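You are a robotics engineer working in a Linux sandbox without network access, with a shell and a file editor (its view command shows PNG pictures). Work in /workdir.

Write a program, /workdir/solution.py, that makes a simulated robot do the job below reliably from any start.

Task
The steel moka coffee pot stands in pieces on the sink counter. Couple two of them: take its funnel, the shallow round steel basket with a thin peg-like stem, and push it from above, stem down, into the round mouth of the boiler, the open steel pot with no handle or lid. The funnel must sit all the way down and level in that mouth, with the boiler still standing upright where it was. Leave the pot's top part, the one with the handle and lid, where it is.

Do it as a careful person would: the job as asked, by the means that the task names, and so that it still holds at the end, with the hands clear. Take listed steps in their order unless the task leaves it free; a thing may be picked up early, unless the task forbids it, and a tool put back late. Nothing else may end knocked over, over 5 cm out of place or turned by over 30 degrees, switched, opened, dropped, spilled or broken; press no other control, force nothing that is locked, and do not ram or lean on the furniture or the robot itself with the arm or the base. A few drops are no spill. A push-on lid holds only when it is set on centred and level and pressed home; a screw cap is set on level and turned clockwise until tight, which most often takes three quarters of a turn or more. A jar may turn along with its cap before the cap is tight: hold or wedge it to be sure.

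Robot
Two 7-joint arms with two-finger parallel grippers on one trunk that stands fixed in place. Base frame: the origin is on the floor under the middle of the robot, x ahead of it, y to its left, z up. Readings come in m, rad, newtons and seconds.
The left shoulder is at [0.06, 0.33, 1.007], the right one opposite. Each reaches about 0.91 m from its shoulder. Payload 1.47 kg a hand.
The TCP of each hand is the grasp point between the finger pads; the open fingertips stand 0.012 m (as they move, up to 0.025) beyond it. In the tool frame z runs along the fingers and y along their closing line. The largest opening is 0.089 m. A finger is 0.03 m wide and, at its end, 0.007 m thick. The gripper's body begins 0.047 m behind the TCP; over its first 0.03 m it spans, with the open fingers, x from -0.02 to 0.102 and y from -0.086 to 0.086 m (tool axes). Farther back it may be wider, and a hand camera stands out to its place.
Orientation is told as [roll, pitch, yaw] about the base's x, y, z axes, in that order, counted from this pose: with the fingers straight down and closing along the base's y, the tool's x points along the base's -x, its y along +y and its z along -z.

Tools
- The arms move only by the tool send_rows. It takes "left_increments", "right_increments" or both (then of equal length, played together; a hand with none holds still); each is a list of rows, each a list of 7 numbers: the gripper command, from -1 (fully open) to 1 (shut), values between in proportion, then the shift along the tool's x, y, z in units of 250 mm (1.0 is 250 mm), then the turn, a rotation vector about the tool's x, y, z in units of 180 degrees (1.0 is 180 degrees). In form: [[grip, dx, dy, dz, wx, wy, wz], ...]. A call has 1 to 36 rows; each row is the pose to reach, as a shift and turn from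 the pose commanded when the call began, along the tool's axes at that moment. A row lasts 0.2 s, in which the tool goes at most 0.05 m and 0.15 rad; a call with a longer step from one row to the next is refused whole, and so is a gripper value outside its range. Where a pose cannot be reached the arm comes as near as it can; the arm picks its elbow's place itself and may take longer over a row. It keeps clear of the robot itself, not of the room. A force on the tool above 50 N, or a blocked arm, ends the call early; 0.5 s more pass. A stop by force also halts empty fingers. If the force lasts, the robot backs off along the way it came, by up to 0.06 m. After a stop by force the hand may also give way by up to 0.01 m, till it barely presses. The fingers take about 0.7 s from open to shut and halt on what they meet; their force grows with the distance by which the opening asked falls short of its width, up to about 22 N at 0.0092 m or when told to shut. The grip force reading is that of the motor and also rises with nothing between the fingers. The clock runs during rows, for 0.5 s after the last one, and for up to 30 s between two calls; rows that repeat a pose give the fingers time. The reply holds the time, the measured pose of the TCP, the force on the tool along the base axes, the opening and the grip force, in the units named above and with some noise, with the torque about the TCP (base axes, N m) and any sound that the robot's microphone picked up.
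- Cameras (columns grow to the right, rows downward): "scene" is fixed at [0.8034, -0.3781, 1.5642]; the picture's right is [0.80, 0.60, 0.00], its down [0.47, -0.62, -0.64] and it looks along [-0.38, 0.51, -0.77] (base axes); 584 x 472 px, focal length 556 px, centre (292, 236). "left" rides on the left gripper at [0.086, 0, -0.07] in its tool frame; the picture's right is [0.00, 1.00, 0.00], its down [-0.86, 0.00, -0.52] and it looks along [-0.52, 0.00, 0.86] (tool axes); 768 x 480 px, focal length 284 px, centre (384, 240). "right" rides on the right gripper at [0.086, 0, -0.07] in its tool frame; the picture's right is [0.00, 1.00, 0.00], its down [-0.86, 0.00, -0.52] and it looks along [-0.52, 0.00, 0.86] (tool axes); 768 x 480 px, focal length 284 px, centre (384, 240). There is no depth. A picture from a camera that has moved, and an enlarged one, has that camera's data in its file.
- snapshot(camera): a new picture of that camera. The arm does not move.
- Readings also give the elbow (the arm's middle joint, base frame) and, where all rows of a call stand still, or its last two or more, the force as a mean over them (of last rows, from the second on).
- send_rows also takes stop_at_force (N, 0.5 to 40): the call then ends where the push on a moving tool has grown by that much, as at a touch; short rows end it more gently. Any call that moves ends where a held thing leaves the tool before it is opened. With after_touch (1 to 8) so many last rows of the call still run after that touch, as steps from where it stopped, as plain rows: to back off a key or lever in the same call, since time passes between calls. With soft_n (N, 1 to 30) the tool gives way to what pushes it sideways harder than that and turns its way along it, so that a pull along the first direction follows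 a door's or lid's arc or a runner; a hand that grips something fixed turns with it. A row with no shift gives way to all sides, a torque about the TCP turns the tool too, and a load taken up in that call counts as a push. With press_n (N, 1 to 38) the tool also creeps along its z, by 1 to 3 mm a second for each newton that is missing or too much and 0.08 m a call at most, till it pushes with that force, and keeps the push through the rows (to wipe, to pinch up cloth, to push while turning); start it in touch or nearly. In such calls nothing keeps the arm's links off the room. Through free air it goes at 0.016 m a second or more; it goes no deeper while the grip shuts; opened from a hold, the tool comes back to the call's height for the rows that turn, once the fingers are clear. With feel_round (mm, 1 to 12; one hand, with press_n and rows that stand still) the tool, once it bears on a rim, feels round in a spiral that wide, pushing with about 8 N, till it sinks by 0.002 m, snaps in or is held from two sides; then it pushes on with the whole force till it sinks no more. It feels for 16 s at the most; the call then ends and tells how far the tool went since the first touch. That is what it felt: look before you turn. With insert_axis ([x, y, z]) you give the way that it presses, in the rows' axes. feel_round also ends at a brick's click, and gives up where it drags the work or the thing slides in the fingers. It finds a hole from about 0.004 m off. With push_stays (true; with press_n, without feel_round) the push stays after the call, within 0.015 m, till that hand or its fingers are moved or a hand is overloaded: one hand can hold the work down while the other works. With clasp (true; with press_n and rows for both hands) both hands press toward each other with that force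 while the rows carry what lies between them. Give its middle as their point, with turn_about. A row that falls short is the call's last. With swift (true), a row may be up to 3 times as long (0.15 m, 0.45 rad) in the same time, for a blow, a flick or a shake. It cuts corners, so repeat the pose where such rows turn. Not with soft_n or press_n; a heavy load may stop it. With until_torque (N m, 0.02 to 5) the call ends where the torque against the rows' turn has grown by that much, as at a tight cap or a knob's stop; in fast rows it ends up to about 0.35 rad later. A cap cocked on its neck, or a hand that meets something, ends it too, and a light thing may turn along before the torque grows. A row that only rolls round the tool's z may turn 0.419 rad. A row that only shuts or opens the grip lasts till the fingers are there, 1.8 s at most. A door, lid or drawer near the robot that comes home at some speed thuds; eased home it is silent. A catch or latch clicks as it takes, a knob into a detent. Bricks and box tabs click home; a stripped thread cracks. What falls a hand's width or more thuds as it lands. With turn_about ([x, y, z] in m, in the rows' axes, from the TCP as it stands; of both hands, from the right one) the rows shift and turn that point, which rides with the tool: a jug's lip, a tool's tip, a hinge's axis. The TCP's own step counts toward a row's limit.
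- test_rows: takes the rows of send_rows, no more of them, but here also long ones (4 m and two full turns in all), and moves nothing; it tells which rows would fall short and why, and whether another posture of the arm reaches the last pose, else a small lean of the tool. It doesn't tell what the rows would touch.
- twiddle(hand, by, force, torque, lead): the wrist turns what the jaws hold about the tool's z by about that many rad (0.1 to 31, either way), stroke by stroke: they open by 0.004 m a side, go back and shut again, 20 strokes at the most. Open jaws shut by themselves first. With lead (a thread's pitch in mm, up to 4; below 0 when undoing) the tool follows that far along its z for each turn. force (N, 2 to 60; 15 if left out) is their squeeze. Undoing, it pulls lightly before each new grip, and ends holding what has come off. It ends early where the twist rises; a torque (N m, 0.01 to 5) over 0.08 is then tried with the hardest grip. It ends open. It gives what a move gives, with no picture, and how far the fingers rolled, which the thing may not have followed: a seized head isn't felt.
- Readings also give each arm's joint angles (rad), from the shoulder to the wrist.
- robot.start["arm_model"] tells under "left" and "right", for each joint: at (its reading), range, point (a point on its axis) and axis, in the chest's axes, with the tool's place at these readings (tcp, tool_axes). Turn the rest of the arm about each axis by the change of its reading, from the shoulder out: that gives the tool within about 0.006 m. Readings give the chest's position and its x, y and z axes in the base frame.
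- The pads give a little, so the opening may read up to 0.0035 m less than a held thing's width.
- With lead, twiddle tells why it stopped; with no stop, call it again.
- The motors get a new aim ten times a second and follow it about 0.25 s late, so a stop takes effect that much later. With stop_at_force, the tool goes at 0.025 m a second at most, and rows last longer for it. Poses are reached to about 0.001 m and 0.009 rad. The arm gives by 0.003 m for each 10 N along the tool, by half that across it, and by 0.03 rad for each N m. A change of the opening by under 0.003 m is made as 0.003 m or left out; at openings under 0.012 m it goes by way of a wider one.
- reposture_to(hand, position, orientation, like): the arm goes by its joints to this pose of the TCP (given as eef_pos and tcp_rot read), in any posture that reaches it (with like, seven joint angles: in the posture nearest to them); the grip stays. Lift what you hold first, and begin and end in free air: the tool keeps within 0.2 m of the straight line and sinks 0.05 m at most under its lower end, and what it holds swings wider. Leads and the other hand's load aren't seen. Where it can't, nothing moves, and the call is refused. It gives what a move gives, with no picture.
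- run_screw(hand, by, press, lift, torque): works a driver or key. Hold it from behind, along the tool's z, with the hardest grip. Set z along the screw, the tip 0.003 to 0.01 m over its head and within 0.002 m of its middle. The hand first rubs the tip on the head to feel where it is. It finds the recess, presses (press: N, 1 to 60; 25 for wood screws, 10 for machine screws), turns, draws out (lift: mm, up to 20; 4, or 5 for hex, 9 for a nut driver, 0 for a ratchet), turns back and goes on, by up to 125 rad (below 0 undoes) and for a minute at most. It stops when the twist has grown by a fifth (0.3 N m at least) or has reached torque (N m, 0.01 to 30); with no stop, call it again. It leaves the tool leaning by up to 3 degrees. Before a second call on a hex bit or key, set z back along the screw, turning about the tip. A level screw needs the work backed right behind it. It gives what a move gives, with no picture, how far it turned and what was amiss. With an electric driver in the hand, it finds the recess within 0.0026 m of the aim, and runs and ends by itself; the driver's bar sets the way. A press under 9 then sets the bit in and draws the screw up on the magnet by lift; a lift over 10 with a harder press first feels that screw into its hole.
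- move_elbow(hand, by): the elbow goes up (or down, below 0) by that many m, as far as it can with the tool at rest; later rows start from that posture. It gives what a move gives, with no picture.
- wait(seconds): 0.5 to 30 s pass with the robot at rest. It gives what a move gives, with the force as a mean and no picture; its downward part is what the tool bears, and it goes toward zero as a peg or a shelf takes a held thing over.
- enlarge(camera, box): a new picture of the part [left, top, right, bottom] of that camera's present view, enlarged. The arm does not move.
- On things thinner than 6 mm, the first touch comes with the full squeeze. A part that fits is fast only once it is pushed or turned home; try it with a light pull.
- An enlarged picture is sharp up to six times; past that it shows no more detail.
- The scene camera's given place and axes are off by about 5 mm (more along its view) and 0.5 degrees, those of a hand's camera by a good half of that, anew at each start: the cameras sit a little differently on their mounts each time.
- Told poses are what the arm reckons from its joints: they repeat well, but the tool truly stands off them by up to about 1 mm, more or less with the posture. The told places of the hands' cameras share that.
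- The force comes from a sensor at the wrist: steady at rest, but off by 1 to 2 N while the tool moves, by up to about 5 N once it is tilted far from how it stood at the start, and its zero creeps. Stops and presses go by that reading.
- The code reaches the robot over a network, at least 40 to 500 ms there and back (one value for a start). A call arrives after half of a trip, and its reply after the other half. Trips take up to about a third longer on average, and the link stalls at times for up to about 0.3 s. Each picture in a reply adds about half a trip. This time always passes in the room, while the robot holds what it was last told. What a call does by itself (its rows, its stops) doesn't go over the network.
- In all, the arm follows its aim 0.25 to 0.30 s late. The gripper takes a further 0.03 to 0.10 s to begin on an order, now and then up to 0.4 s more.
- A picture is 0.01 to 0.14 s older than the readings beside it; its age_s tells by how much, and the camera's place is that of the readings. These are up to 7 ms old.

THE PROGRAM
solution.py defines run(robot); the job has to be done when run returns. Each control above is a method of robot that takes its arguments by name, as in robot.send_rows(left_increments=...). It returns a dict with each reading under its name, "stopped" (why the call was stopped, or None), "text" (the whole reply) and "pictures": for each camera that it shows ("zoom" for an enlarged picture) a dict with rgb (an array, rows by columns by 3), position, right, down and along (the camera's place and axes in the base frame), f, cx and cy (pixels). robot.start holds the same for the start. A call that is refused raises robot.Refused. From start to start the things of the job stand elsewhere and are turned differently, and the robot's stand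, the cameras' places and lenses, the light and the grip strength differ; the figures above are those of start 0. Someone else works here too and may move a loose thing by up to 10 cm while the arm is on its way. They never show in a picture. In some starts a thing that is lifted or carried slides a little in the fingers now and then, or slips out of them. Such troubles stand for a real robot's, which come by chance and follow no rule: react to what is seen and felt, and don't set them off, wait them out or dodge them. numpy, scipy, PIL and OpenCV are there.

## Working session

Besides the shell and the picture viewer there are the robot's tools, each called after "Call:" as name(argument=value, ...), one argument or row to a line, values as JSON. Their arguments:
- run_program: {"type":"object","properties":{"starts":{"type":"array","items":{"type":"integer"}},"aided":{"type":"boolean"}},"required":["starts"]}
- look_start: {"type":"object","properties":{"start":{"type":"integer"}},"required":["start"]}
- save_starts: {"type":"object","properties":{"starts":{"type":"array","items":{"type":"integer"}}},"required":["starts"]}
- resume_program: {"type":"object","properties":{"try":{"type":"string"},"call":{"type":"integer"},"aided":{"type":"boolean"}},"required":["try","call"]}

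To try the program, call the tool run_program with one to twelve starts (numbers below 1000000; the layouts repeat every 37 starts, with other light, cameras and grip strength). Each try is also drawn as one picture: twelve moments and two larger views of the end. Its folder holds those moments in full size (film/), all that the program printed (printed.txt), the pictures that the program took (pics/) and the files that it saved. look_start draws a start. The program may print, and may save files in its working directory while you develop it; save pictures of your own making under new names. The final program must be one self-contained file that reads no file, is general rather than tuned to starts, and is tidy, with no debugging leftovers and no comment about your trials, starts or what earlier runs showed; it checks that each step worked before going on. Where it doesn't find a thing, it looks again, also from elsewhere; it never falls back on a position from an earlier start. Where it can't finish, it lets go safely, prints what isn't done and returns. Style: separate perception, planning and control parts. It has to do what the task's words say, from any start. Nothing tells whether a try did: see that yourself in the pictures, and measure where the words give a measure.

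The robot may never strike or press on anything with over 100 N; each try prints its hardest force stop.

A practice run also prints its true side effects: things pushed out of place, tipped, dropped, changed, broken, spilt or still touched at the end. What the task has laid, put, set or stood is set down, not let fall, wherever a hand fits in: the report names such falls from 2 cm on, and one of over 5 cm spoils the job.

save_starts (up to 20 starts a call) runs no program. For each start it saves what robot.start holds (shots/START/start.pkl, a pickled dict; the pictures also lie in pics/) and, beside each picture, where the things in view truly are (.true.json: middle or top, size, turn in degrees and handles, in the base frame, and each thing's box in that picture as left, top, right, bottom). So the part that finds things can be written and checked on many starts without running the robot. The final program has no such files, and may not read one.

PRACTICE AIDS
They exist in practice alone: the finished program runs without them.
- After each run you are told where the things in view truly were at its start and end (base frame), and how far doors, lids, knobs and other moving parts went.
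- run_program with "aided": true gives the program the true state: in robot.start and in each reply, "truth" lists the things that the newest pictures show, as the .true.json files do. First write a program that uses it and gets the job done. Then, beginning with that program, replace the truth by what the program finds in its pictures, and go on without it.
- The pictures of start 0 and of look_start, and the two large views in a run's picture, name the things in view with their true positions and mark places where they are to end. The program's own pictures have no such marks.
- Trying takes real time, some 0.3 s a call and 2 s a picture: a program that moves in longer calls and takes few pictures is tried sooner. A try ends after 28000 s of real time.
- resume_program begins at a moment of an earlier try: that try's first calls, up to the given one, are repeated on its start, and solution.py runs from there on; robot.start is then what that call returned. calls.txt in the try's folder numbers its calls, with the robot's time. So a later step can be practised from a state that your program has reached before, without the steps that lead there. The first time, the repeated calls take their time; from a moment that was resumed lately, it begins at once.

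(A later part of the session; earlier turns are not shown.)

```bash
cd /workdir; mkdir -p dev out; cat > dev/list.py <<'E'
import pickle, json, glob, numpy as np, cv2
for i in range(37):
    s=pickle.load(open(f'shots/{i}/start.pkl','rb'))
    th={}
    for c in ['scene','left','right']:
        for t in json.load(open(f'shots/{i}/pics/000_{c}.true.json'))['things']:
            th[(t['name'],'top' in t)]=t
    print(i, s['left_eef_pos'], s['right_eef_pos'], s['chest position'], np.round(s['pictures']['scene']['position'],2), s['pictures']['scene']['f'], s['pictures']['left']['f'])
    for k,t in th.items():
        if not k[1]: print('    ',{a:b for a,b in t.items() if a!='box'})
for c in ['scene','left','right']:
    for part in range(0,37,12):
        ims=[]
        for i in range(part,min(part+12,37)):
            s=pickle.load(open(f'shots/{i}/start.pkl','rb'))
            im=s['pictures'][c]['rgb'][:,:,::-1].copy()
            cv2.putText(im,str(i),(5,25),0,1,(0,255,0),2)
            im=cv2.resize(im,(584,472) if c=='scene' else (640,400),interpolation=cv2.INTER_AREA)
            ims.append(im)
        while len(ims)%3: ims.append(ims[0]*0)
        cv2.imwrite(f'out/m_{c}_{part}.jpg',np.vstack([np.hstack(ims[j:j+3]) for j in range(0,len(ims),3)]))
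E
python3 dev/list.py
```

```text
0 [0.3538, 0.1684, 1.1265] [0.3668, -0.1391, 1.1538] [-0.0001, 0.0001, 1.0071] [ 0.8  -0.38  1.56] 556.1 284.5
     {'name': 'moka funnel', 'centre': [0.673, 0.134, 0.893], 'size': [0.072, 0.072, 0.086], 'yaw': -71.0, 'tilt': 0, 'foot_top_z': [0.85, 0.936]}
     {'name': 'moka pot', 'centre': [0.673, -0.131, 0.895], 'size': [0.109, 0.109, 0.09], 'yaw': -10.0, 'tilt': 0, 'foot_top_z': [0.85, 0.94]}
1 [0.375, 0.1139, 1.1732] [0.3403, -0.1929, 1.1469] [0.0, 0.0001, 1.007] [ 0.78 -0.91  1.72] 648.4 284.5
     {'name': 'moka funnel', 'centre': [0.73, -0.053, 0.893], 'size': [0.072, 0.072, 0.086], 'yaw': 158.0, 'tilt': 0, 'foot_top_z': [0.85, 0.936]}
2 [0.3795, 0.0974, 1.0775] [0.4113, -0.211, 1.0896] [0.0001, 0.0001, 1.007] [ 0.86 -0.45  1.59] 563.6 284.5
     {'name': 'moka funnel', 'centre': [0.727, 0.081, 0.893], 'size': [0.072, 0.072, 0.086], 'yaw': -41.0, 'tilt': 0, 'foot_top_z': [0.85, 0.936]}
     {'name': 'moka pot', 'centre': [0.764, -0.222, 0.895], 'size': [0.109, 0.109, 0.09], 'yaw': 1.0, 'tilt': 0, 'foot_top_z': [0.85, 0.94]}
     {'name': 'sponge', 'centre': [0.631, -0.479, 0.87], 'corners': [[0.672, -0.443, 0.861], [0.581, -0.457, 0.878], [0.59, -0.516, 0.879], [0.681, -0.502, 0.862]], 'top_z': 0.89}
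     {'name': 'moka lid', 'centre': [0.8, -0.4, 0.976], 'handles': [[0.8, -0.4, 1.0]], 'moves': 'turns', 'axis': [0.0, 1.0, 0.0], 'pivot': [0.858, -0.4, 0.97], 'now': -0.0, 'shut_open': [0.0, 100.0]}
3 [0.3765, 0.1081, 1.1377] [0.4044, -0.225, 1.0891] [-0.0001, -0.0001, 1.0069] [ 0.82 -0.59  1.41] 638.6 284.5
     {'name': 'moka funnel', 'centre': [0.677, -0.013, 0.893], 'size': [0.072, 0.072, 0.086], 'yaw': -144.0, 'tilt': 0, 'foot_top_z': [0.85, 0.936]}
     {'name': 'moka pot', 'centre': [0.614, -0.172, 0.895], 'size': [0.109, 0.109, 0.09], 'yaw': 13.0, 'tilt': 0, 'foot_top_z': [0.85, 0.94]}
     {'name': 'moka lid', 'centre': [0.7, -0.45, 0.976], 'handles': [[0.7, -0.45, 1.0]], 'moves': 'turns', 'axis': [0.0, 1.0, 0.0], 'pivot': [0.758, -0.45, 0.97], 'now': -0.0, 'shut_open': [0.0, 100.0]}
     {'name': 'sponge', 'centre': [0.531, -0.529, 0.87], 'corners': [[0.572, -0.493, 0.861], [0.481, -0.507, 0.878], [0.49, -0.566, 0.879], [0.581, -0.552, 0.862]], 'top_z': 0.89}
     {'name': 'moka top', 'centre': [0.725, -0.45, 0.909], 'size': [0.164, 0.108, 0.118], 'yaw': 0.0, 'tilt': 0, 'foot_top_z': [0.85, 0.968], 'handles': [[0.794, -0.45, 0.92]]}
     {'name': 'kettle lid', 'centre': [0.834, -0.228, 1.065], 'handles': [[0.831, -0.211, 1.089]], 'moves': 'turns', 'axis': [0.98, 0.18, 0.0], 'pivot': [0.844, -0.282, 1.065], 'now': -0.0, 'shut_open': [0.0, 82.0]}
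4 [0.401, 0.2317, 1.093] [0.3768, -0.1043, 1.1749] [0.0, -0.0002, 1.007] [0.67 0.67 1.56] 584.8 284.5
     {'name': 'moka funnel', 'centre': [0.907, 0.181, 0.893], 'size': [0.072, 0.072, 0.086], 'yaw': -90.0, 'tilt': 0, 'foot_top_z': [0.85, 0.936]}
5 [0.3704, 0.2768, 1.076] [0.3836, -0.0791, 1.1271] [-0.0, -0.0001, 1.007] [ 0.86 -0.38  1.54] 586.5 284.5
     {'name': 'moka funnel', 'centre': [0.805, 0.235, 0.893], 'size': [0.072, 0.072, 0.086], 'yaw': 177.0, 'tilt': 0, 'foot_top_z': [0.85, 0.936]}
     {'name': 'moka pot', 'centre': [0.713, 0.004, 0.895], 'size': [0.109, 0.109, 0.09], 'yaw': 117.0, 'tilt': 0, 'foot_top_z': [0.85, 0.94]}
6 [0.4231, 0.1878, 1.0816] [0.3349, -0.2023, 1.1619] [0.0, 0.0001, 1.007] [ 0.74 -0.49  1.62] 580.5 284.5
     {'name': 'moka funnel', 'centre': [0.783, 0.071, 0.893], 'size': [0.072, 0.072, 0.086], 'yaw': -177.0, 'tilt': 0, 'foot_top_z': [0.85, 0.936]}
     {'name': 'moka pot', 'centre': [0.655, -0.17, 0.897], 'size': [0.109, 0.109, 0.09], 'yaw': 165.0, 'tilt': 2, 'foot_top_z': [0.849, 0.945]}
     {'name': 'sponge', 'centre': [0.581, -0.429, 0.87], 'corners': [[0.622, -0.393, 0.861], [0.531, -0.407, 0.878], [0.54, -0.466, 0.879], [0.631, -0.452, 0.862]], 'top_z': 0.89}
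7 [0.3608, 0.1503, 1.1467] [0.4358, -0.2276, 1.1062] [-0.0001, 0.0, 1.0068] [0.52 0.5  1.55] 648.4 284.5
     {'name': 'moka funnel', 'centre': [0.739, 0.084, 0.893], 'size': [0.072, 0.072, 0.086], 'yaw': 70.0, 'tilt': 0, 'foot_top_z': [0.85, 0.936]}
     {'name': 'moka pot', 'centre': [0.664, -0.11, 0.895], 'size': [0.109, 0.109, 0.09], 'yaw': -29.0, 'tilt': 0, 'foot_top_z': [0.85, 0.94]}
     {'name': 'sponge', 'centre': [0.581, -0.479, 0.87], 'corners': [[0.622, -0.443, 0.861], [0.531, -0.457, 0.878], [0.54, -0.516, 0.879], [0.631, -0.502, 0.862]], 'top_z': 0.89}
     {'name': 'moka lid', 'centre': [0.75, -0.4, 0.976], 'handles': [[0.75, -0.4, 1.0]], 'moves': 'turns', 'axis': [0.0, 1.0, 0.0], 'pivot': [0.808, -0.4, 0.97], 'now': -0.0, 'shut_open': [0.0, 100.0]}
     {'name': 'moka top', 'centre': [0.775, -0.4, 0.909], 'size': [0.164, 0.108, 0.118], 'yaw': 0.0, 'tilt': 0, 'foot_top_z': [0.85, 0.968], 'handles': [[0.844, -0.4, 0.92]]}
8 [0.3646, 0.1433, 1.1637] [0.375, -0.1142, 1.1674] [0.0001, -0.0, 1.0071] [ 0.82 -0.46  1.62] 601.1 284.5
     {'name': 'moka funnel', 'centre': [0.844, 0.137, 0.893], 'size': [0.072, 0.072, 0.086], 'yaw': 31.0, 'tilt': 0, 'foot_top_z': [0.85, 0.936]}
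     {'name': 'moka pot', 'centre': [0.663, -0.128, 0.895], 'size': [0.109, 0.109, 0.09], 'yaw': -136.0, 'tilt': 0, 'foot_top_z': [0.85, 0.94]}
9 [0.3395, 0.1954, 1.1686] [0.418, -0.199, 1.0743] [-0.0, -0.0, 1.0071] [ 0.77 -0.45  1.61] 561.2 284.5
     {'name': 'moka funnel', 'centre': [0.719, 0.151, 0.893], 'size': [0.072, 0.072, 0.086], 'yaw': -128.0, 'tilt': 0, 'foot_top_z': [0.85, 0.936]}
     {'name': 'sponge', 'centre': [0.631, -0.429, 0.87], 'corners': [[0.672, -0.393, 0.861], [0.581, -0.407, 0.878], [0.59, -0.466, 0.879], [0.681, -0.452, 0.862]], 'top_z': 0.89}
     {'name': 'moka pot', 'centre': [0.725, -0.094, 0.895], 'size': [0.109, 0.109, 0.09], 'yaw': 76.0, 'tilt': 0, 'foot_top_z': [0.85, 0.94]}
     {'name': 'moka lid', 'centre': [0.8, -0.35, 0.976], 'handles': [[0.8, -0.35, 1.0]], 'moves': 'turns', 'axis': [0.0, 1.0, 0.0], 'pivot': [0.858, -0.35, 0.97], 'now': -0.0, 'shut_open': [0.0, 100.0]}
10 [0.4062, 0.2212, 1.1624] [0.3744, -0.1143, 1.1223] [-0.0001, 0.0, 1.0071] [ 0.84 -0.56  1.41] 541.7 284.5
     {'name': 'moka funnel', 'centre': [0.696, 0.177, 0.893], 'size': [0.072, 0.072, 0.086], 'yaw': -150.0, 'tilt': 0, 'foot_top_z': [0.85, 0.936]}
     {'name': 'moka pot', 'centre': [0.688, -0.16, 0.895], 'size': [0.109, 0.109, 0.09], 'yaw': 96.0, 'tilt': 0, 'foot_top_z': [0.85, 0.94]}
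     {'name': 'sponge', 'centre': [0.581, -0.379, 0.87], 'corners': [[0.622, -0.343, 0.861], [0.531, -0.357, 0.878], [0.54, -0.416, 0.879], [0.631, -0.402, 0.862]], 'top_z': 0.89}
     {'name': 'moka lid', 'centre': [0.75, -0.3, 0.976], 'handles': [[0.75, -0.3, 1.0]], 'moves': 'turns', 'axis': [0.0, 1.0, 0.0], 'pivot': [0.808, -0.3, 0.97], 'now': -0.0, 'shut_open': [0.0, 100.0]}
11 [0.3685, 0.1315, 1.1491] [0.3744, -0.1175, 1.0941] [-0.0001, -0.0, 1.007] [0.61 0.78 1.78] 648.4 284.5
     {'name': 'moka funnel', 'centre': [0.692, 0.075, 0.893], 'size': [0.072, 0.072, 0.086], 'yaw': 57.0, 'tilt': 0, 'foot_top_z': [0.85, 0.936]}
     {'name': 'moka pot', 'centre': [0.482, -0.035, 0.895], 'size': [0.109, 0.109, 0.09], 'yaw': 11.0, 'tilt': 0, 'foot_top_z': [0.85, 0.94]}
     {'name': 'kettle lid', 'centre': [0.684, -0.178, 1.065], 'handles': [[0.681, -0.161, 1.089]], 'moves': 'turns', 'axis': [0.98, 0.18, 0.0], 'pivot': [0.694, -0.232, 1.065], 'now': -0.0, 'shut_open': [0.0, 82.0]}
     {'name': 'moka lid', 'centre': [0.55, -0.4, 0.976], 'handles': [[0.55, -0.4, 1.0]], 'moves': 'turns', 'axis': [0.0, 1.0, 0.0], 'pivot': [0.608, -0.4, 0.97], 'now': -0.0, 'shut_open': [0.0, 100.0]}
     {'name': 'electric kettle', 'centre': [0.689, -0.205, 0.966], 'size': [0.215, 0.152, 0.199], 'yaw': -80.0, 'tilt': 0, 'foot_top_z': [0.867, 1.066], 'handles': [[0.704, -0.29, 0.977]]}
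     {'name': 'kettle base', 'centre': [0.682, -0.174, 0.862], 'size': [0.168, 0.168, 0.023], 'yaw': -80.0, 'tilt': 0, 'foot_top_z': [0.851, 0.874]}
     {'name': 'moka top', 'centre': [0.575, -0.4, 0.909], 'size': [0.164, 0.108, 0.118], 'yaw': 0.0, 'tilt': 0, 'foot_top_z': [0.85, 0.968], 'handles': [[0.644, -0.4, 0.92]]}
     {'name': 'blue cloth', 'centre': [0.68, -0.175, 0.851], 'corners': [[0.583, -0.076, 0.851], [0.577, -0.275, 0.851], [0.774, -0.28, 0.851], [0.78, -0.082, 0.853]], 'top_z': 0.854, 'own_corners': [[0.577, -0.275, 0.851], [0.774, -0.28, 0.851], [0.78, -0.082, 0.853], [0.583, -0.076, 0.851]], 'lies_open': 1.0}
     {'name': 'sink tap', 'centre': [0.703, 0.36, 1.053], 'handles': [[0.7, 0.36, 1.053]], 'moves': 'turns', 'axis': [-1.0, 0.0, 0.0], 'pivot': [0.72, 0.36, 1.053], 'now': 0.0, 'shut_open': [0.0, 120.0]}
     {'name': 'kettle switch', 'centre': [0.702, -0.277, 0.889], 'handles': [[0.703, -0.282, 0.893]], 'moves': 'turns', 'axis': [0.98, 0.18, 0.0], 'pivot': [0.695, -0.238, 0.889], 'now': 0.0, 'shut_open': [0.0, 14.0]}
     {'name': 'sponge', 'centre': [0.381, -0.479, 0.87], 'corners': [[0.422, -0.443, 0.861], [0.331, -0.457, 0.878], [0.34, -0.516, 0.879], [0.431, -0.502, 0.862]], 'top_z': 0.89}
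12 [0.3416, 0.1914, 1.1656] [0.3742, -0.115, 1.157] [-0.0001, -0.0001, 1.0072] [0.76 0.58 1.46] 570.5 284.5
     {'name': 'moka funnel', 'centre': [0.665, 0.203, 0.893], 'size': [0.072, 0.072, 0.086], 'yaw': 180.0, 'tilt': 0, 'foot_top_z': [0.85, 0.936]}
     {'name': 'moka pot', 'centre': [0.679, -0.103, 0.895], 'size': [0.109, 0.109, 0.09], 'yaw': 40.0, 'tilt': 0, 'foot_top_z': [0.85, 0.94]}
     {'name': 'sponge', 'centre': [0.581, -0.329, 0.87], 'corners': [[0.622, -0.293, 0.861], [0.531, -0.307, 0.878], [0.54, -0.366, 0.879], [0.631, -0.352, 0.862]], 'top_z': 0.89}
     {'name': 'moka lid', 'centre': [0.75, -0.25, 0.976], 'handles': [[0.75, -0.25, 1.0]], 'moves': 'turns', 'axis': [0.0, 1.0, 0.0], 'pivot': [0.808, -0.25, 0.97], 'now': -0.0, 'shut_open': [0.0, 100.0]}
13 [0.3584, 0.1572, 1.1114] [0.3737, -0.1177, 1.0799] [-0.0003, 0.0001, 1.0069] [ 0.79 -0.79  1.68] 648.4 284.5
     {'name': 'moka funnel', 'centre': [0.771, 0.19, 0.893], 'size': [0.072, 0.072, 0.086], 'yaw': -102.0, 'tilt': 0, 'foot_top_z': [0.85, 0.936]}
     {'name': 'moka pot', 'centre': [0.685, -0.073, 0.895], 'size': [0.109, 0.109, 0.09], 'yaw': -93.0, 'tilt': 0, 'foot_top_z': [0.85, 0.94]}
     {'name': 'sponge', 'centre': [0.581, -0.379, 0.87], 'corners': [[0.622, -0.343, 0.861], [0.531, -0.357, 0.878], [0.54, -0.416, 0.879], [0.631, -0.402, 0.862]], 'top_z': 0.89}
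     {'name': 'moka lid', 'centre': [0.75, -0.3, 0.976], 'handles': [[0.75, -0.3, 1.0]], 'moves': 'turns', 'axis': [0.0, 1.0, 0.0], 'pivot': [0.808, -0.3, 0.97], 'now': -0.0, 'shut_open': [0.0, 100.0]}
14 [0.4191, 0.1967, 1.0774] [0.4252, -0.1831, 1.0739] [-0.0002, 0.0, 1.0071] [ 0.5  -0.59  1.48] 648.4 284.5
     {'name': 'moka funnel', 'centre': [0.637, 0.124, 0.893], 'size': [0.072, 0.072, 0.086], 'yaw': 153.0, 'tilt': 0, 'foot_top_z': [0.85, 0.936]}
     {'name': 'moka pot', 'centre': [0.451, -0.138, 0.895], 'size': [0.109, 0.109, 0.09], 'yaw': -82.0, 'tilt': 0, 'foot_top_z': [0.85, 0.94]}
     {'name': 'moka lid', 'centre': [0.5, -0.35, 0.976], 'handles': [[0.5, -0.35, 1.0]], 'moves': 'turns', 'axis': [0.0, 1.0, 0.0], 'pivot': [0.558, -0.35, 0.97], 'now': -0.0, 'shut_open': [0.0, 100.0]}
     {'name': 'kettle lid', 'centre': [0.634, -0.128, 1.065], 'handles': [[0.631, -0.111, 1.089]], 'moves': 'turns', 'axis': [0.98, 0.18, 0.0], 'pivot': [0.644, -0.182, 1.065], 'now': -0.0, 'shut_open': [0.0, 82.0]}
     {'name': 'electric kettle', 'centre': [0.639, -0.155, 0.966], 'size': [0.215, 0.152, 0.199], 'yaw': -80.0, 'tilt': 0, 'foot_top_z': [0.867, 1.066], 'handles': [[0.654, -0.24, 0.977]]}
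     {'name': 'moka top', 'centre': [0.525, -0.35, 0.909], 'size': [0.164, 0.108, 0.118], 'yaw': 0.0, 'tilt': 0, 'foot_top_z': [0.85, 0.968], 'handles': [[0.594, -0.35, 0.92]]}
     {'name': 'kettle switch', 'centre': [0.652, -0.227, 0.889], 'handles': [[0.653, -0.232, 0.893]], 'moves': 'turns', 'axis': [0.98, 0.18, 0.0], 'pivot': [0.645, -0.188, 0.889], 'now': 0.0, 'shut_open': [0.0, 14.0]}
     {'name': 'kettle base', 'centre': [0.632, -0.124, 0.862], 'size': [0.168, 0.168, 0.023], 'yaw': -80.0, 'tilt': 0, 'foot_top_z': [0.851, 0.874]}
     {'name': 'blue cloth', 'centre': [0.63, -0.125, 0.851], 'corners': [[0.533, -0.026, 0.851], [0.527, -0.225, 0.851], [0.724, -0.23, 0.851], [0.73, -0.032, 0.853]], 'top_z': 0.854, 'own_corners': [[0.527, -0.225, 0.851], [0.724, -0.23, 0.851], [0.73, -0.032, 0.853], [0.533, -0.026, 0.851]], 'lies_open': 1.0}
     {'name': 'sink tap', 'centre': [0.653, 0.41, 1.053], 'handles': [[0.65, 0.41, 1.053]], 'moves': 'turns', 'axis': [-1.0, 0.0, 0.0], 'pivot': [0.67, 0.41, 1.053], 'now': 0.0, 'shut_open': [0.0, 120.0]}
     {'name': 'sponge', 'centre': [0.331, -0.429, 0.87], 'corners': [[0.372, -0.393, 0.861], [0.281, -0.407, 0.878], [0.29, -0.466, 0.879], [0.381, -0.452, 0.862]], 'top_z': 0.89}
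     {'name': 'kettle base cord', 'centre': [0.709, -0.338, 0.876], 'corners': [[0.68, -0.192, 0.859], [0.68, -0.192, 0.859], [0.72, -0.416, 0.878], [0.725, -0.414, 0.921]], 'top_z': 0.97}
     {'name': 'immersion heater', 'centre': [0.498, -0.53, 0.867], 'size': [0.223, 0.033, 0.034], 'yaw': 180.0, 'tilt': 0, 'foot_top_z': [0.85, 0.884], 'handles': [[0.58, -0.53, 0.865]]}
15 [0.3559, 0.162, 1.1259] [0.3507, -0.1746, 1.171] [0.0, -0.0001, 1.0073] [ 0.61 -0.55  1.54] 648.4 284.5
     {'name': 'moka funnel', 'centre': [0.739, 0.016, 0.893], 'size': [0.072, 0.072, 0.086], 'yaw': 3.0, 'tilt': 0, 'foot_top_z': [0.85, 0.936]}
     {'name': 'moka pot', 'centre': [0.579, -0.024, 0.895], 'size': [0.109, 0.109, 0.09], 'yaw': -17.0, 'tilt': 0, 'foot_top_z': [0.85, 0.94]}
     {'name': 'moka lid', 'centre': [0.65, -0.4, 0.976], 'handles': [[0.65, -0.4, 1.0]], 'moves': 'turns', 'axis': [0.0, 1.0, 0.0], 'pivot': [0.708, -0.4, 0.97], 'now': -0.0, 'shut_open': [0.0, 100.0]}
     {'name': 'kettle lid', 'centre': [0.784, -0.178, 1.065], 'handles': [[0.781, -0.161, 1.089]], 'moves': 'turns', 'axis': [0.98, 0.18, 0.0], 'pivot': [0.794, -0.232, 1.065], 'now': -0.0, 'shut_open': [0.0, 82.0]}
     {'name': 'sponge', 'centre': [0.481, -0.479, 0.87], 'corners': [[0.522, -0.443, 0.861], [0.431, -0.457, 0.878], [0.44, -0.516, 0.879], [0.531, -0.502, 0.862]], 'top_z': 0.89}
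16 [0.374, 0.1155, 1.1271] [0.4065, -0.2211, 1.088] [0.0001, -0.0001, 1.0069] [0.69 0.51 1.34] 648.4 284.5
     {'name': 'moka funnel', 'centre': [0.588, 0.049, 0.893], 'size': [0.072, 0.072, 0.086], 'yaw': 154.0, 'tilt': 0, 'foot_top_z': [0.85, 0.936]}
     {'name': 'moka pot', 'centre': [0.606, -0.112, 0.895], 'size': [0.109, 0.109, 0.09], 'yaw': -116.0, 'tilt': 0, 'foot_top_z': [0.85, 0.94]}
     {'name': 'sponge', 'centre': [0.531, -0.479, 0.87], 'corners': [[0.572, -0.443, 0.861], [0.481, -0.457, 0.878], [0.49, -0.516, 0.879], [0.581, -0.502, 0.862]], 'top_z': 0.89}
     {'name': 'moka lid', 'centre': [0.7, -0.4, 0.976], 'handles': [[0.7, -0.4, 1.0]], 'moves': 'turns', 'axis': [0.0, 1.0, 0.0], 'pivot': [0.758, -0.4, 0.97], 'now': -0.0, 'shut_open': [0.0, 100.0]}
     {'name': 'moka top', 'centre': [0.725, -0.4, 0.909], 'size': [0.164, 0.108, 0.118], 'yaw': 0.0, 'tilt': 0, 'foot_top_z': [0.85, 0.968], 'handles': [[0.794, -0.4, 0.92]]}
< truncated lines 94-108 >
... 0.89}
     {'name': 'moka pot', 'centre': [0.762, -0.298, 0.895], 'size': [0.109, 0.109, 0.09], 'yaw': -179.0, 'tilt': 0, 'foot_top_z': [0.85, 0.94]}
     {'name': 'moka lid', 'centre': [0.8, -0.45, 0.976], 'handles': [[0.8, -0.45, 1.0]], 'moves': 'turns', 'axis': [0.0, 1.0, 0.0], 'pivot': [0.858, -0.45, 0.97], 'now': -0.0, 'shut_open': [0.0, 100.0]}
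21 [0.3644, 0.1432, 1.1416] [0.4067, -0.2209, 1.0726] [0.0, 0.0001, 1.007] [ 0.64 -0.63  1.59] 618.6 284.5
     {'name': 'moka funnel', 'centre': [0.85, 0.102, 0.893], 'size': [0.072, 0.072, 0.086], 'yaw': -89.0, 'tilt': 0, 'foot_top_z': [0.85, 0.936]}
     {'name': 'moka pot', 'centre': [0.617, -0.216, 0.895], 'size': [0.109, 0.109, 0.09], 'yaw': 22.0, 'tilt': 0, 'foot_top_z': [0.85, 0.94]}
     {'name': 'sponge', 'centre': [0.531, -0.479, 0.87], 'corners': [[0.572, -0.443, 0.861], [0.481, -0.457, 0.878], [0.49, -0.516, 0.879], [0.581, -0.502, 0.862]], 'top_z': 0.89}
     {'name': 'moka lid', 'centre': [0.7, -0.4, 0.976], 'handles': [[0.7, -0.4, 1.0]], 'moves': 'turns', 'axis': [0.0, 1.0, 0.0], 'pivot': [0.758, -0.4, 0.97], 'now': -0.0, 'shut_open': [0.0, 100.0]}
     {'name': 'moka top', 'centre': [0.725, -0.4, 0.909], 'size': [0.164, 0.108, 0.118], 'yaw': 0.0, 'tilt': 0, 'foot_top_z': [0.85, 0.968], 'handles': [[0.794, -0.4, 0.92]]}
     {'name': 'kettle lid', 'centre': [0.834, -0.178, 1.065], 'handles': [[0.831, -0.161, 1.089]], 'moves': 'turns', 'axis': [0.98, 0.18, 0.0], 'pivot': [0.844, -0.232, 1.065], 'now': -0.0, 'shut_open': [0.0, 82.0]}
22 [0.3589, 0.5965, 1.1421] [0.3661, -0.1398, 1.0952] [0.0, -0.0, 1.007] [ 0.9  -0.39  1.69] 439.9 284.5
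     {'name': 'moka funnel', 'centre': [0.677, 0.159, 0.893], 'size': [0.072, 0.072, 0.086], 'yaw': -141.0, 'tilt': 0, 'foot_top_z': [0.85, 0.936]}
     {'name': 'moka pot', 'centre': [0.733, -0.19, 0.895], 'size': [0.109, 0.109, 0.09], 'yaw': -30.0, 'tilt': 0, 'foot_top_z': [0.85, 0.94]}
23 [0.3731, 0.1165, 1.1252] [0.3376, -0.198, 1.1254] [-0.0002, -0.0003, 1.0071] [ 0.73 -0.74  1.81] 648.4 284.5
     {'name': 'moka funnel', 'centre': [0.642, 0.052, 0.893], 'size': [0.072, 0.072, 0.086], 'yaw': 1.0, 'tilt': 0, 'foot_top_z': [0.85, 0.936]}
     {'name': 'sponge', 'centre': [0.581, -0.379, 0.87], 'corners': [[0.622, -0.343, 0.861], [0.531, -0.357, 0.878], [0.54, -0.416, 0.879], [0.631, -0.402, 0.862]], 'top_z': 0.89}
     {'name': 'moka pot', 'centre': [0.682, -0.117, 0.895], 'size': [0.109, 0.109, 0.09], 'yaw': 155.0, 'tilt': 0, 'foot_top_z': [0.85, 0.94]}
24 [0.3781, 0.1012, 1.0751] [0.4202, -0.2546, 1.0769] [-0.0, 0.0002, 1.0071] [ 0.92 -0.59  1.4 ] 648.4 284.5
     {'name': 'moka funnel', 'centre': [0.699, 0.032, 0.893], 'size': [0.072, 0.072, 0.086], 'yaw': -113.0, 'tilt': 0, 'foot_top_z': [0.85, 0.936]}
     {'name': 'sponge', 'centre': [0.631, -0.479, 0.87], 'corners': [[0.672, -0.443, 0.861], [0.581, -0.457, 0.878], [0.59, -0.516, 0.879], [0.681, -0.502, 0.862]], 'top_z': 0.89}
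     {'name': 'moka pot', 'centre': [0.737, -0.151, 0.895], 'size': [0.109, 0.109, 0.09], 'yaw': -123.0, 'tilt': 0, 'foot_top_z': [0.85, 0.94]}
     {'name': 'moka lid', 'centre': [0.8, -0.4, 0.976], 'handles': [[0.8, -0.4, 1.0]], 'moves': 'turns', 'axis': [0.0, 1.0, 0.0], 'pivot': [0.858, -0.4, 0.97], 'now': -0.0, 'shut_open': [0.0, 100.0]}
25 [0.3744, 0.1149, 1.0973] [0.4196, -0.2615, 1.1668] [-0.0001, 0.0, 1.007] [ 0.75 -0.48  1.6 ] 648.4 284.5
     {'name': 'moka funnel', 'centre': [0.734, 0.011, 0.893], 'size': [0.072, 0.072, 0.086], 'yaw': -85.0, 'tilt': 0, 'foot_top_z': [0.85, 0.936]}
     {'name': 'moka lid', 'centre': [0.7, -0.4, 0.976], 'handles': [[0.7, -0.4, 1.0]], 'moves': 'turns', 'axis': [0.0, 1.0, 0.0], 'pivot': [0.758, -0.4, 0.97], 'now': -0.0, 'shut_open': [0.0, 100.0]}
     {'name': 'sponge', 'centre': [0.531, -0.479, 0.87], 'corners': [[0.572, -0.443, 0.861], [0.481, -0.457, 0.878], [0.49, -0.516, 0.879], [0.581, -0.502, 0.862]], 'top_z': 0.89}
     {'name': 'moka pot', 'centre': [0.647, -0.134, 0.895], 'size': [0.109, 0.109, 0.09], 'yaw': -13.0, 'tilt': 0, 'foot_top_z': [0.85, 0.94]}
     {'name': 'moka top', 'centre': [0.725, -0.4, 0.909], 'size': [0.164, 0.108, 0.118], 'yaw': 0.0, 'tilt': 0, 'foot_top_z': [0.85, 0.968], 'handles': [[0.794, -0.4, 0.92]]}
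     {'name': 'kettle lid', 'centre': [0.834, -0.178, 1.065], 'handles': [[0.831, -0.161, 1.089]], 'moves': 'turns', 'axis': [0.98, 0.18, 0.0], 'pivot': [0.844, -0.232, 1.065], 'now': -0.0, 'shut_open': [0.0, 82.0]}
26 [0.3735, 0.2735, 1.0846] [0.3808, -0.09, 1.0994] [-0.0002, 0.0, 1.0071] [0.92 0.54 1.48] 567.3 284.5
     {'name': 'moka funnel', 'centre': [0.708, 0.238, 0.893], 'size': [0.072, 0.072, 0.086], 'yaw': 41.0, 'tilt': 0, 'foot_top_z': [0.85, 0.936]}
     {'name': 'sponge', 'centre': [0.631, -0.329, 0.87], 'corners': [[0.672, -0.293, 0.861], [0.581, -0.307, 0.878], [0.59, -0.366, 0.879], [0.681, -0.352, 0.862]], 'top_z': 0.89}
     {'name': 'moka pot', 'centre': [0.708, 0.045, 0.895], 'size': [0.109, 0.109, 0.09], 'yaw': -72.0, 'tilt': 0, 'foot_top_z': [0.85, 0.94]}
27 [0.4315, 0.1681, 1.0703] [0.3735, -0.1189, 1.1363] [0.0, 0.0002, 1.0072] [ 0.82 -0.38  1.55] 648.4 284.5
     {'name': 'moka funnel', 'centre': [0.673, 0.112, 0.893], 'size': [0.072, 0.072, 0.086], 'yaw': 15.0, 'tilt': 0, 'foot_top_z': [0.85, 0.936]}
     {'name': 'moka pot', 'centre': [0.702, -0.072, 0.895], 'size': [0.109, 0.109, 0.09], 'yaw': 104.0, 'tilt': 0, 'foot_top_z': [0.85, 0.94]}
28 [0.3649, 0.1429, 1.1555] [0.3685, -0.1329, 1.1629] [0.0001, -0.0001, 1.0069] [ 0.71 -0.39  1.61] 648.4 284.5
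     {'name': 'moka funnel', 'centre': [0.733, 0.108, 0.893], 'size': [0.072, 0.072, 0.086], 'yaw': 41.0, 'tilt': 0, 'foot_top_z': [0.85, 0.936]}
     {'name': 'moka pot', 'centre': [0.6, -0.073, 0.895], 'size': [0.109, 0.109, 0.09], 'yaw': 70.0, 'tilt': 0, 'foot_top_z': [0.85, 0.94]}
     {'name': 'kettle lid', 'centre': [0.784, -0.178, 1.065], 'handles': [[0.781, -0.161, 1.089]], 'moves': 'turns', 'axis': [0.98, 0.18, 0.0], 'pivot': [0.794, -0.232, 1.065], 'now': -0.0, 'shut_open': [0.0, 82.0]}
     {'name': 'moka lid', 'centre': [0.65, -0.4, 0.976], 'handles': [[0.65, -0.4, 1.0]], 'moves': 'turns', 'axis': [0.0, 1.0, 0.0], 'pivot': [0.708, -0.4, 0.97], 'now': -0.0, 'shut_open': [0.0, 100.0]}
29 [0.3561, 0.1635, 1.1636] [0.4157, -0.2038, 1.08] [-0.0001, -0.0001, 1.007] [0.64 0.57 1.49] 648.4 284.5
     {'name': 'moka funnel', 'centre': [0.737, 0.108, 0.893], 'size': [0.072, 0.072, 0.086], 'yaw': 170.0, 'tilt': 0, 'foot_top_z': [0.85, 0.936]}
     {'name': 'moka pot', 'centre': [0.629, -0.06, 0.895], 'size': [0.109, 0.109, 0.09], 'yaw': 95.0, 'tilt': 0, 'foot_top_z': [0.85, 0.94]}
     {'name': 'sponge', 'centre': [0.531, -0.429, 0.87], 'corners': [[0.572, -0.393, 0.861], [0.481, -0.407, 0.878], [0.49, -0.466, 0.879], [0.581, -0.452, 0.862]], 'top_z': 0.89}
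     {'name': 'moka lid', 'centre': [0.7, -0.35, 0.976], 'handles': [[0.7, -0.35, 1.0]], 'moves': 'turns', 'axis': [0.0, 1.0, 0.0], 'pivot': [0.758, -0.35, 0.97], 'now': -0.0, 'shut_open': [0.0, 100.0]}
     {'name': 'moka top', 'centre': [0.725, -0.35, 0.909], 'size': [0.164, 0.108, 0.118], 'yaw': 0.0, 'tilt': 0, 'foot_top_z': [0.85, 0.968], 'handles': [[0.794, -0.35, 0.92]]}
     {'name': 'kettle lid', 'centre': [0.834, -0.128, 1.065], 'handles': [[0.831, -0.111, 1.089]], 'moves': 'turns', 'axis': [0.98, 0.18, 0.0], 'pivot': [0.844, -0.182, 1.065], 'now': -0.0, 'shut_open': [0.0, 82.0]}
     {'name': 'electric kettle', 'centre': [0.839, -0.155, 0.966], 'size': [0.215, 0.152, 0.199], 'yaw': -80.0, 'tilt': 0, 'foot_top_z': [0.867, 1.066], 'handles': [[0.854, -0.24, 0.977]]}
30 [0.3497, 0.1755, 1.0975] [0.3703, -0.1272, 1.1233] [-0.0002, -0.0001, 1.007] [ 0.47 -0.84  1.62] 648.4 284.5
     {'name': 'moka funnel', 'centre': [0.595, 0.02, 0.893], 'size': [0.072, 0.072, 0.086], 'yaw': -70.0, 'tilt': 0, 'foot_top_z': [0.85, 0.936]}
     {'name': 'moka pot', 'centre': [0.432, -0.042, 0.895], 'size': [0.109, 0.109, 0.09], 'yaw': 163.0, 'tilt': 0, 'foot_top_z': [0.85, 0.94]}
     {'name': 'kettle lid', 'centre': [0.634, -0.228, 1.065], 'handles': [[0.631, -0.211, 1.089]], 'moves': 'turns', 'axis': [0.98, 0.18, 0.0], 'pivot': [0.644, -0.282, 1.065], 'now': -0.0, 'shut_open': [0.0, 82.0]}
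     {'name': 'sink tap', 'centre': [0.653, 0.31, 1.053], 'handles': [[0.65, 0.31, 1.053]], 'moves': 'turns', 'axis': [-1.0, 0.0, 0.0], 'pivot': [0.67, 0.31, 1.053], 'now': 0.0, 'shut_open': [0.0, 120.0]}
     {'name': 'electric kettle', 'centre': [0.639, -0.255, 0.966], 'size': [0.215, 0.152, 0.199], 'yaw': -80.0, 'tilt': 0, 'foot_top_z': [0.867, 1.066], 'handles': [[0.654, -0.34, 0.977]]}
     {'name': 'moka lid', 'centre': [0.5, -0.45, 0.976], 'handles': [[0.5, -0.45, 1.0]], 'moves': 'turns', 'axis': [0.0, 1.0, 0.0], 'pivot': [0.558, -0.45, 0.97], 'now': -0.0, 'shut_open': [0.0, 100.0]}
     {'name': 'kettle base', 'centre': [0.632, -0.224, 0.862], 'size': [0.168, 0.168, 0.023], 'yaw': -80.0, 'tilt': 0, 'foot_top_z': [0.851, 0.874]}
     {'name': 'blue cloth', 'centre': [0.63, -0.225, 0.851], 'corners': [[0.533, -0.126, 0.851], [0.527, -0.325, 0.851], [0.724, -0.33, 0.851], [0.73, -0.132, 0.853]], 'top_z': 0.854, 'own_corners': [[0.527, -0.325, 0.851], [0.724, -0.33, 0.851], [0.73, -0.132, 0.853], [0.533, -0.126, 0.851]], 'lies_open': 1.0}
     {'name': 'kettle switch', 'centre': [0.652, -0.327, 0.889], 'handles': [[0.653, -0.332, 0.893]], 'moves': 'turns', 'axis': [0.98, 0.18, 0.0], 'pivot': [0.645, -0.288, 0.889], 'now': 0.0, 'shut_open': [0.0, 14.0]}
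     {'name': 'moka top', 'centre': [0.525, -0.45, 0.909], 'size': [0.164, 0.108, 0.118], 'yaw': 0.0, 'tilt': 0, 'foot_top_z': [0.85, 0.968], 'handles': [[0.594, -0.45, 0.92]]}
31 [0.3865, 0.2544, 1.0834] [0.3771, -0.1062, 1.1242] [0.0, 0.0, 1.0069] [0.75 0.63 1.47] 647.3 284.5
     {'name': 'moka funnel', 'centre': [0.727, 0.167, 0.893], 'size': [0.072, 0.072, 0.086], 'yaw': 29.0, 'tilt': 0, 'foot_top_z': [0.85, 0.936]}
     {'name': 'moka pot', 'centre': [0.639, -0.039, 0.895], 'size': [0.109, 0.109, 0.09], 'yaw': 156.0, 'tilt': 0, 'foot_top_z': [0.85, 0.94]}
     {'name': 'sponge', 'centre': [0.531, -0.329, 0.87], 'corners': [[0.572, -0.293, 0.861], [0.481, -0.307, 0.878], [0.49, -0.366, 0.879], [0.581, -0.352, 0.862]], 'top_z': 0.89}
     {'name': 'moka lid', 'centre': [0.7, -0.25, 0.976], 'handles': [[0.7, -0.25, 1.0]], 'moves': 'turns', 'axis': [0.0, 1.0, 0.0], 'pivot': [0.758, -0.25, 0.97], 'now': -0.0, 'shut_open': [0.0, 100.0]}
     {'name': 'moka top', 'centre': [0.725, -0.25, 0.909], 'size': [0.164, 0.108, 0.118], 'yaw': 0.0, 'tilt': 0, 'foot_top_z': [0.85, 0.968], 'handles': [[0.794, -0.25, 0.92]]}
32 [0.43, 0.1715, 1.0774] [0.4041, -0.2251, 1.0854] [0.0002, 0.0001, 1.0069] [0.79 0.48 1.59] 584.2 284.5
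     {'name': 'moka funnel', 'centre': [0.851, 0.096, 0.893], 'size': [0.072, 0.072, 0.086], 'yaw': -114.0, 'tilt': 0, 'foot_top_z': [0.85, 0.936]}
     {'name': 'moka pot', 'centre': [0.655, -0.182, 0.897], 'size': [0.109, 0.109, 0.09], 'yaw': 91.0, 'tilt': 2, 'foot_top_z': [0.85, 0.944]}
     {'name': 'sponge', 'centre': [0.581, -0.429, 0.87], 'corners': [[0.622, -0.393, 0.861], [0.531, -0.407, 0.878], [0.54, -0.466, 0.879], [0.631, -0.452, 0.862]], 'top_z': 0.89}
     {'name': 'moka lid', 'centre': [0.75, -0.35, 0.976], 'handles': [[0.75, -0.35, 1.0]], 'moves': 'turns', 'axis': [0.0, 1.0, 0.0], 'pivot': [0.808, -0.35, 0.97], 'now': -0.0, 'shut_open': [0.0, 100.0]}
     {'name': 'moka top', 'centre': [0.775, -0.35, 0.909], 'size': [0.164, 0.108, 0.118], 'yaw': 0.0, 'tilt': 0, 'foot_top_z': [0.85, 0.968], 'handles': [[0.844, -0.35, 0.92]]}
33 [0.3935, 0.5514, 1.1365] [0.335, -0.2029, 1.1456] [-0.0, 0.0001, 1.0072] [ 0.49 -0.69  1.52] 570.7 284.5
     {'name': 'moka funnel', 'centre': [0.771, 0.055, 0.893], 'size': [0.072, 0.072, 0.086], 'yaw': 103.0, 'tilt': 0, 'foot_top_z': [0.85, 0.936]}
     {'name': 'moka pot', 'centre': [0.667, -0.294, 0.895], 'size': [0.109, 0.109, 0.09], 'yaw': 18.0, 'tilt': 0, 'foot_top_z': [0.85, 0.94]}
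34 [0.3884, 0.5594, 1.1023] [0.4096, -0.2157, 1.0659] [-0.0002, 0.0, 1.0069] [ 0.75 -0.48  1.75] 401.2 284.5
     {'name': 'moka funnel', 'centre': [0.758, 0.088, 0.893], 'size': [0.072, 0.072, 0.086], 'yaw': 20.0, 'tilt': 0, 'foot_top_z': [0.85, 0.936]}
     {'name': 'moka pot', 'centre': [0.748, -0.3, 0.895], 'size': [0.109, 0.109, 0.09], 'yaw': 82.0, 'tilt': 0, 'foot_top_z': [0.85, 0.94]}
     {'name': 'sponge', 'centre': [0.631, -0.529, 0.87], 'corners': [[0.672, -0.493, 0.861], [0.581, -0.507, 0.878], [0.59, -0.566, 0.879], [0.681, -0.552, 0.862]], 'top_z': 0.89}
     {'name': 'front right burner knob', 'centre': [0.496, 0.835, 0.785], 'handles': [[0.488, 0.835, 0.785]], 'moves': 'turns', 'axis': [1.0, 0.0, 0.0], 'pivot': [0.51, 0.835, 0.785], 'now': 0.0, 'shut_open': [0.0, 160.0]}
35 [0.3702, 0.2776, 1.1193] [0.5008, -0.0884, 1.0832] [0.0001, 0.0001, 1.0069] [ 0.93 -0.37  1.5 ] 648.4 284.5
     {'name': 'moka funnel', 'centre': [0.77, 0.211, 0.893], 'size': [0.072, 0.072, 0.086], 'yaw': 15.0, 'tilt': 0, 'foot_top_z': [0.85, 0.936]}
     {'name': 'moka pot', 'centre': [0.707, 0.058, 0.895], 'size': [0.109, 0.109, 0.09], 'yaw': -137.0, 'tilt': 0, 'foot_top_z': [0.85, 0.94]}
     {'name': 'moka lid', 'centre': [0.8, -0.3, 0.976], 'handles': [[0.8, -0.3, 1.0]], 'moves': 'turns', 'axis': [0.0, 1.0, 0.0], 'pivot': [0.858, -0.3, 0.97], 'now': -0.0, 'shut_open': [0.0, 100.0]}
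     {'name': 'sponge', 'centre': [0.631, -0.379, 0.87], 'corners': [[0.672, -0.343, 0.861], [0.581, -0.357, 0.878], [0.59, -0.416, 0.879], [0.681, -0.402, 0.862]], 'top_z': 0.89}
     {'name': 'moka top', 'centre': [0.825, -0.3, 0.909], 'size': [0.164, 0.108, 0.118], 'yaw': 0.0, 'tilt': 0, 'foot_top_z': [0.85, 0.968], 'handles': [[0.894, -0.3, 0.92]]}
     {'name': 'kettle lid', 'centre': [0.934, -0.078, 1.065], 'handles': [[0.931, -0.061, 1.089]], 'moves': 'turns', 'axis': [0.98, 0.18, 0.0], 'pivot': [0.944, -0.132, 1.065], 'now': -0.0, 'shut_open': [0.0, 82.0]}
36 [0.37, 0.1272, 1.0786] [0.4071, -0.2216, 1.0736] [0.0001, -0.0001, 1.0071] [0.7  0.35 1.57] 648.4 284.5
     {'name': 'moka funnel', 'centre': [0.652, -0.032, 0.893], 'size': [0.072, 0.072, 0.086], 'yaw': -107.0, 'tilt': 0, 'foot_top_z': [0.85, 0.936]}
     {'name': 'moka pot', 'centre': [0.659, -0.166, 0.895], 'size': [0.109, 0.109, 0.09], 'yaw': 81.0, 'tilt': 0, 'foot_top_z': [0.85, 0.94]}
     {'name': 'sponge', 'centre': [0.531, -0.479, 0.87], 'corners': [[0.572, -0.443, 0.861], [0.481, -0.457, 0.878], [0.49, -0.516, 0.879], [0.581, -0.502, 0.862]], 'top_z': 0.89}
     {'name': 'moka lid', 'centre': [0.7, -0.4, 0.976], 'handles': [[0.7, -0.4, 1.0]], 'moves': 'turns', 'axis': [0.0, 1.0, 0.0], 'pivot': [0.758, -0.4, 0.97], 'now': -0.0, 'shut_open': [0.0, 100.0]}
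     {'name': 'moka top', 'centre': [0.725, -0.4, 0.909], 'size': [0.164, 0.108, 0.118], 'yaw': 0.0, 'tilt': 0, 'foot_top_z': [0.85, 0.968], 'handles': [[0.794, -0.4, 0.92]]}
```

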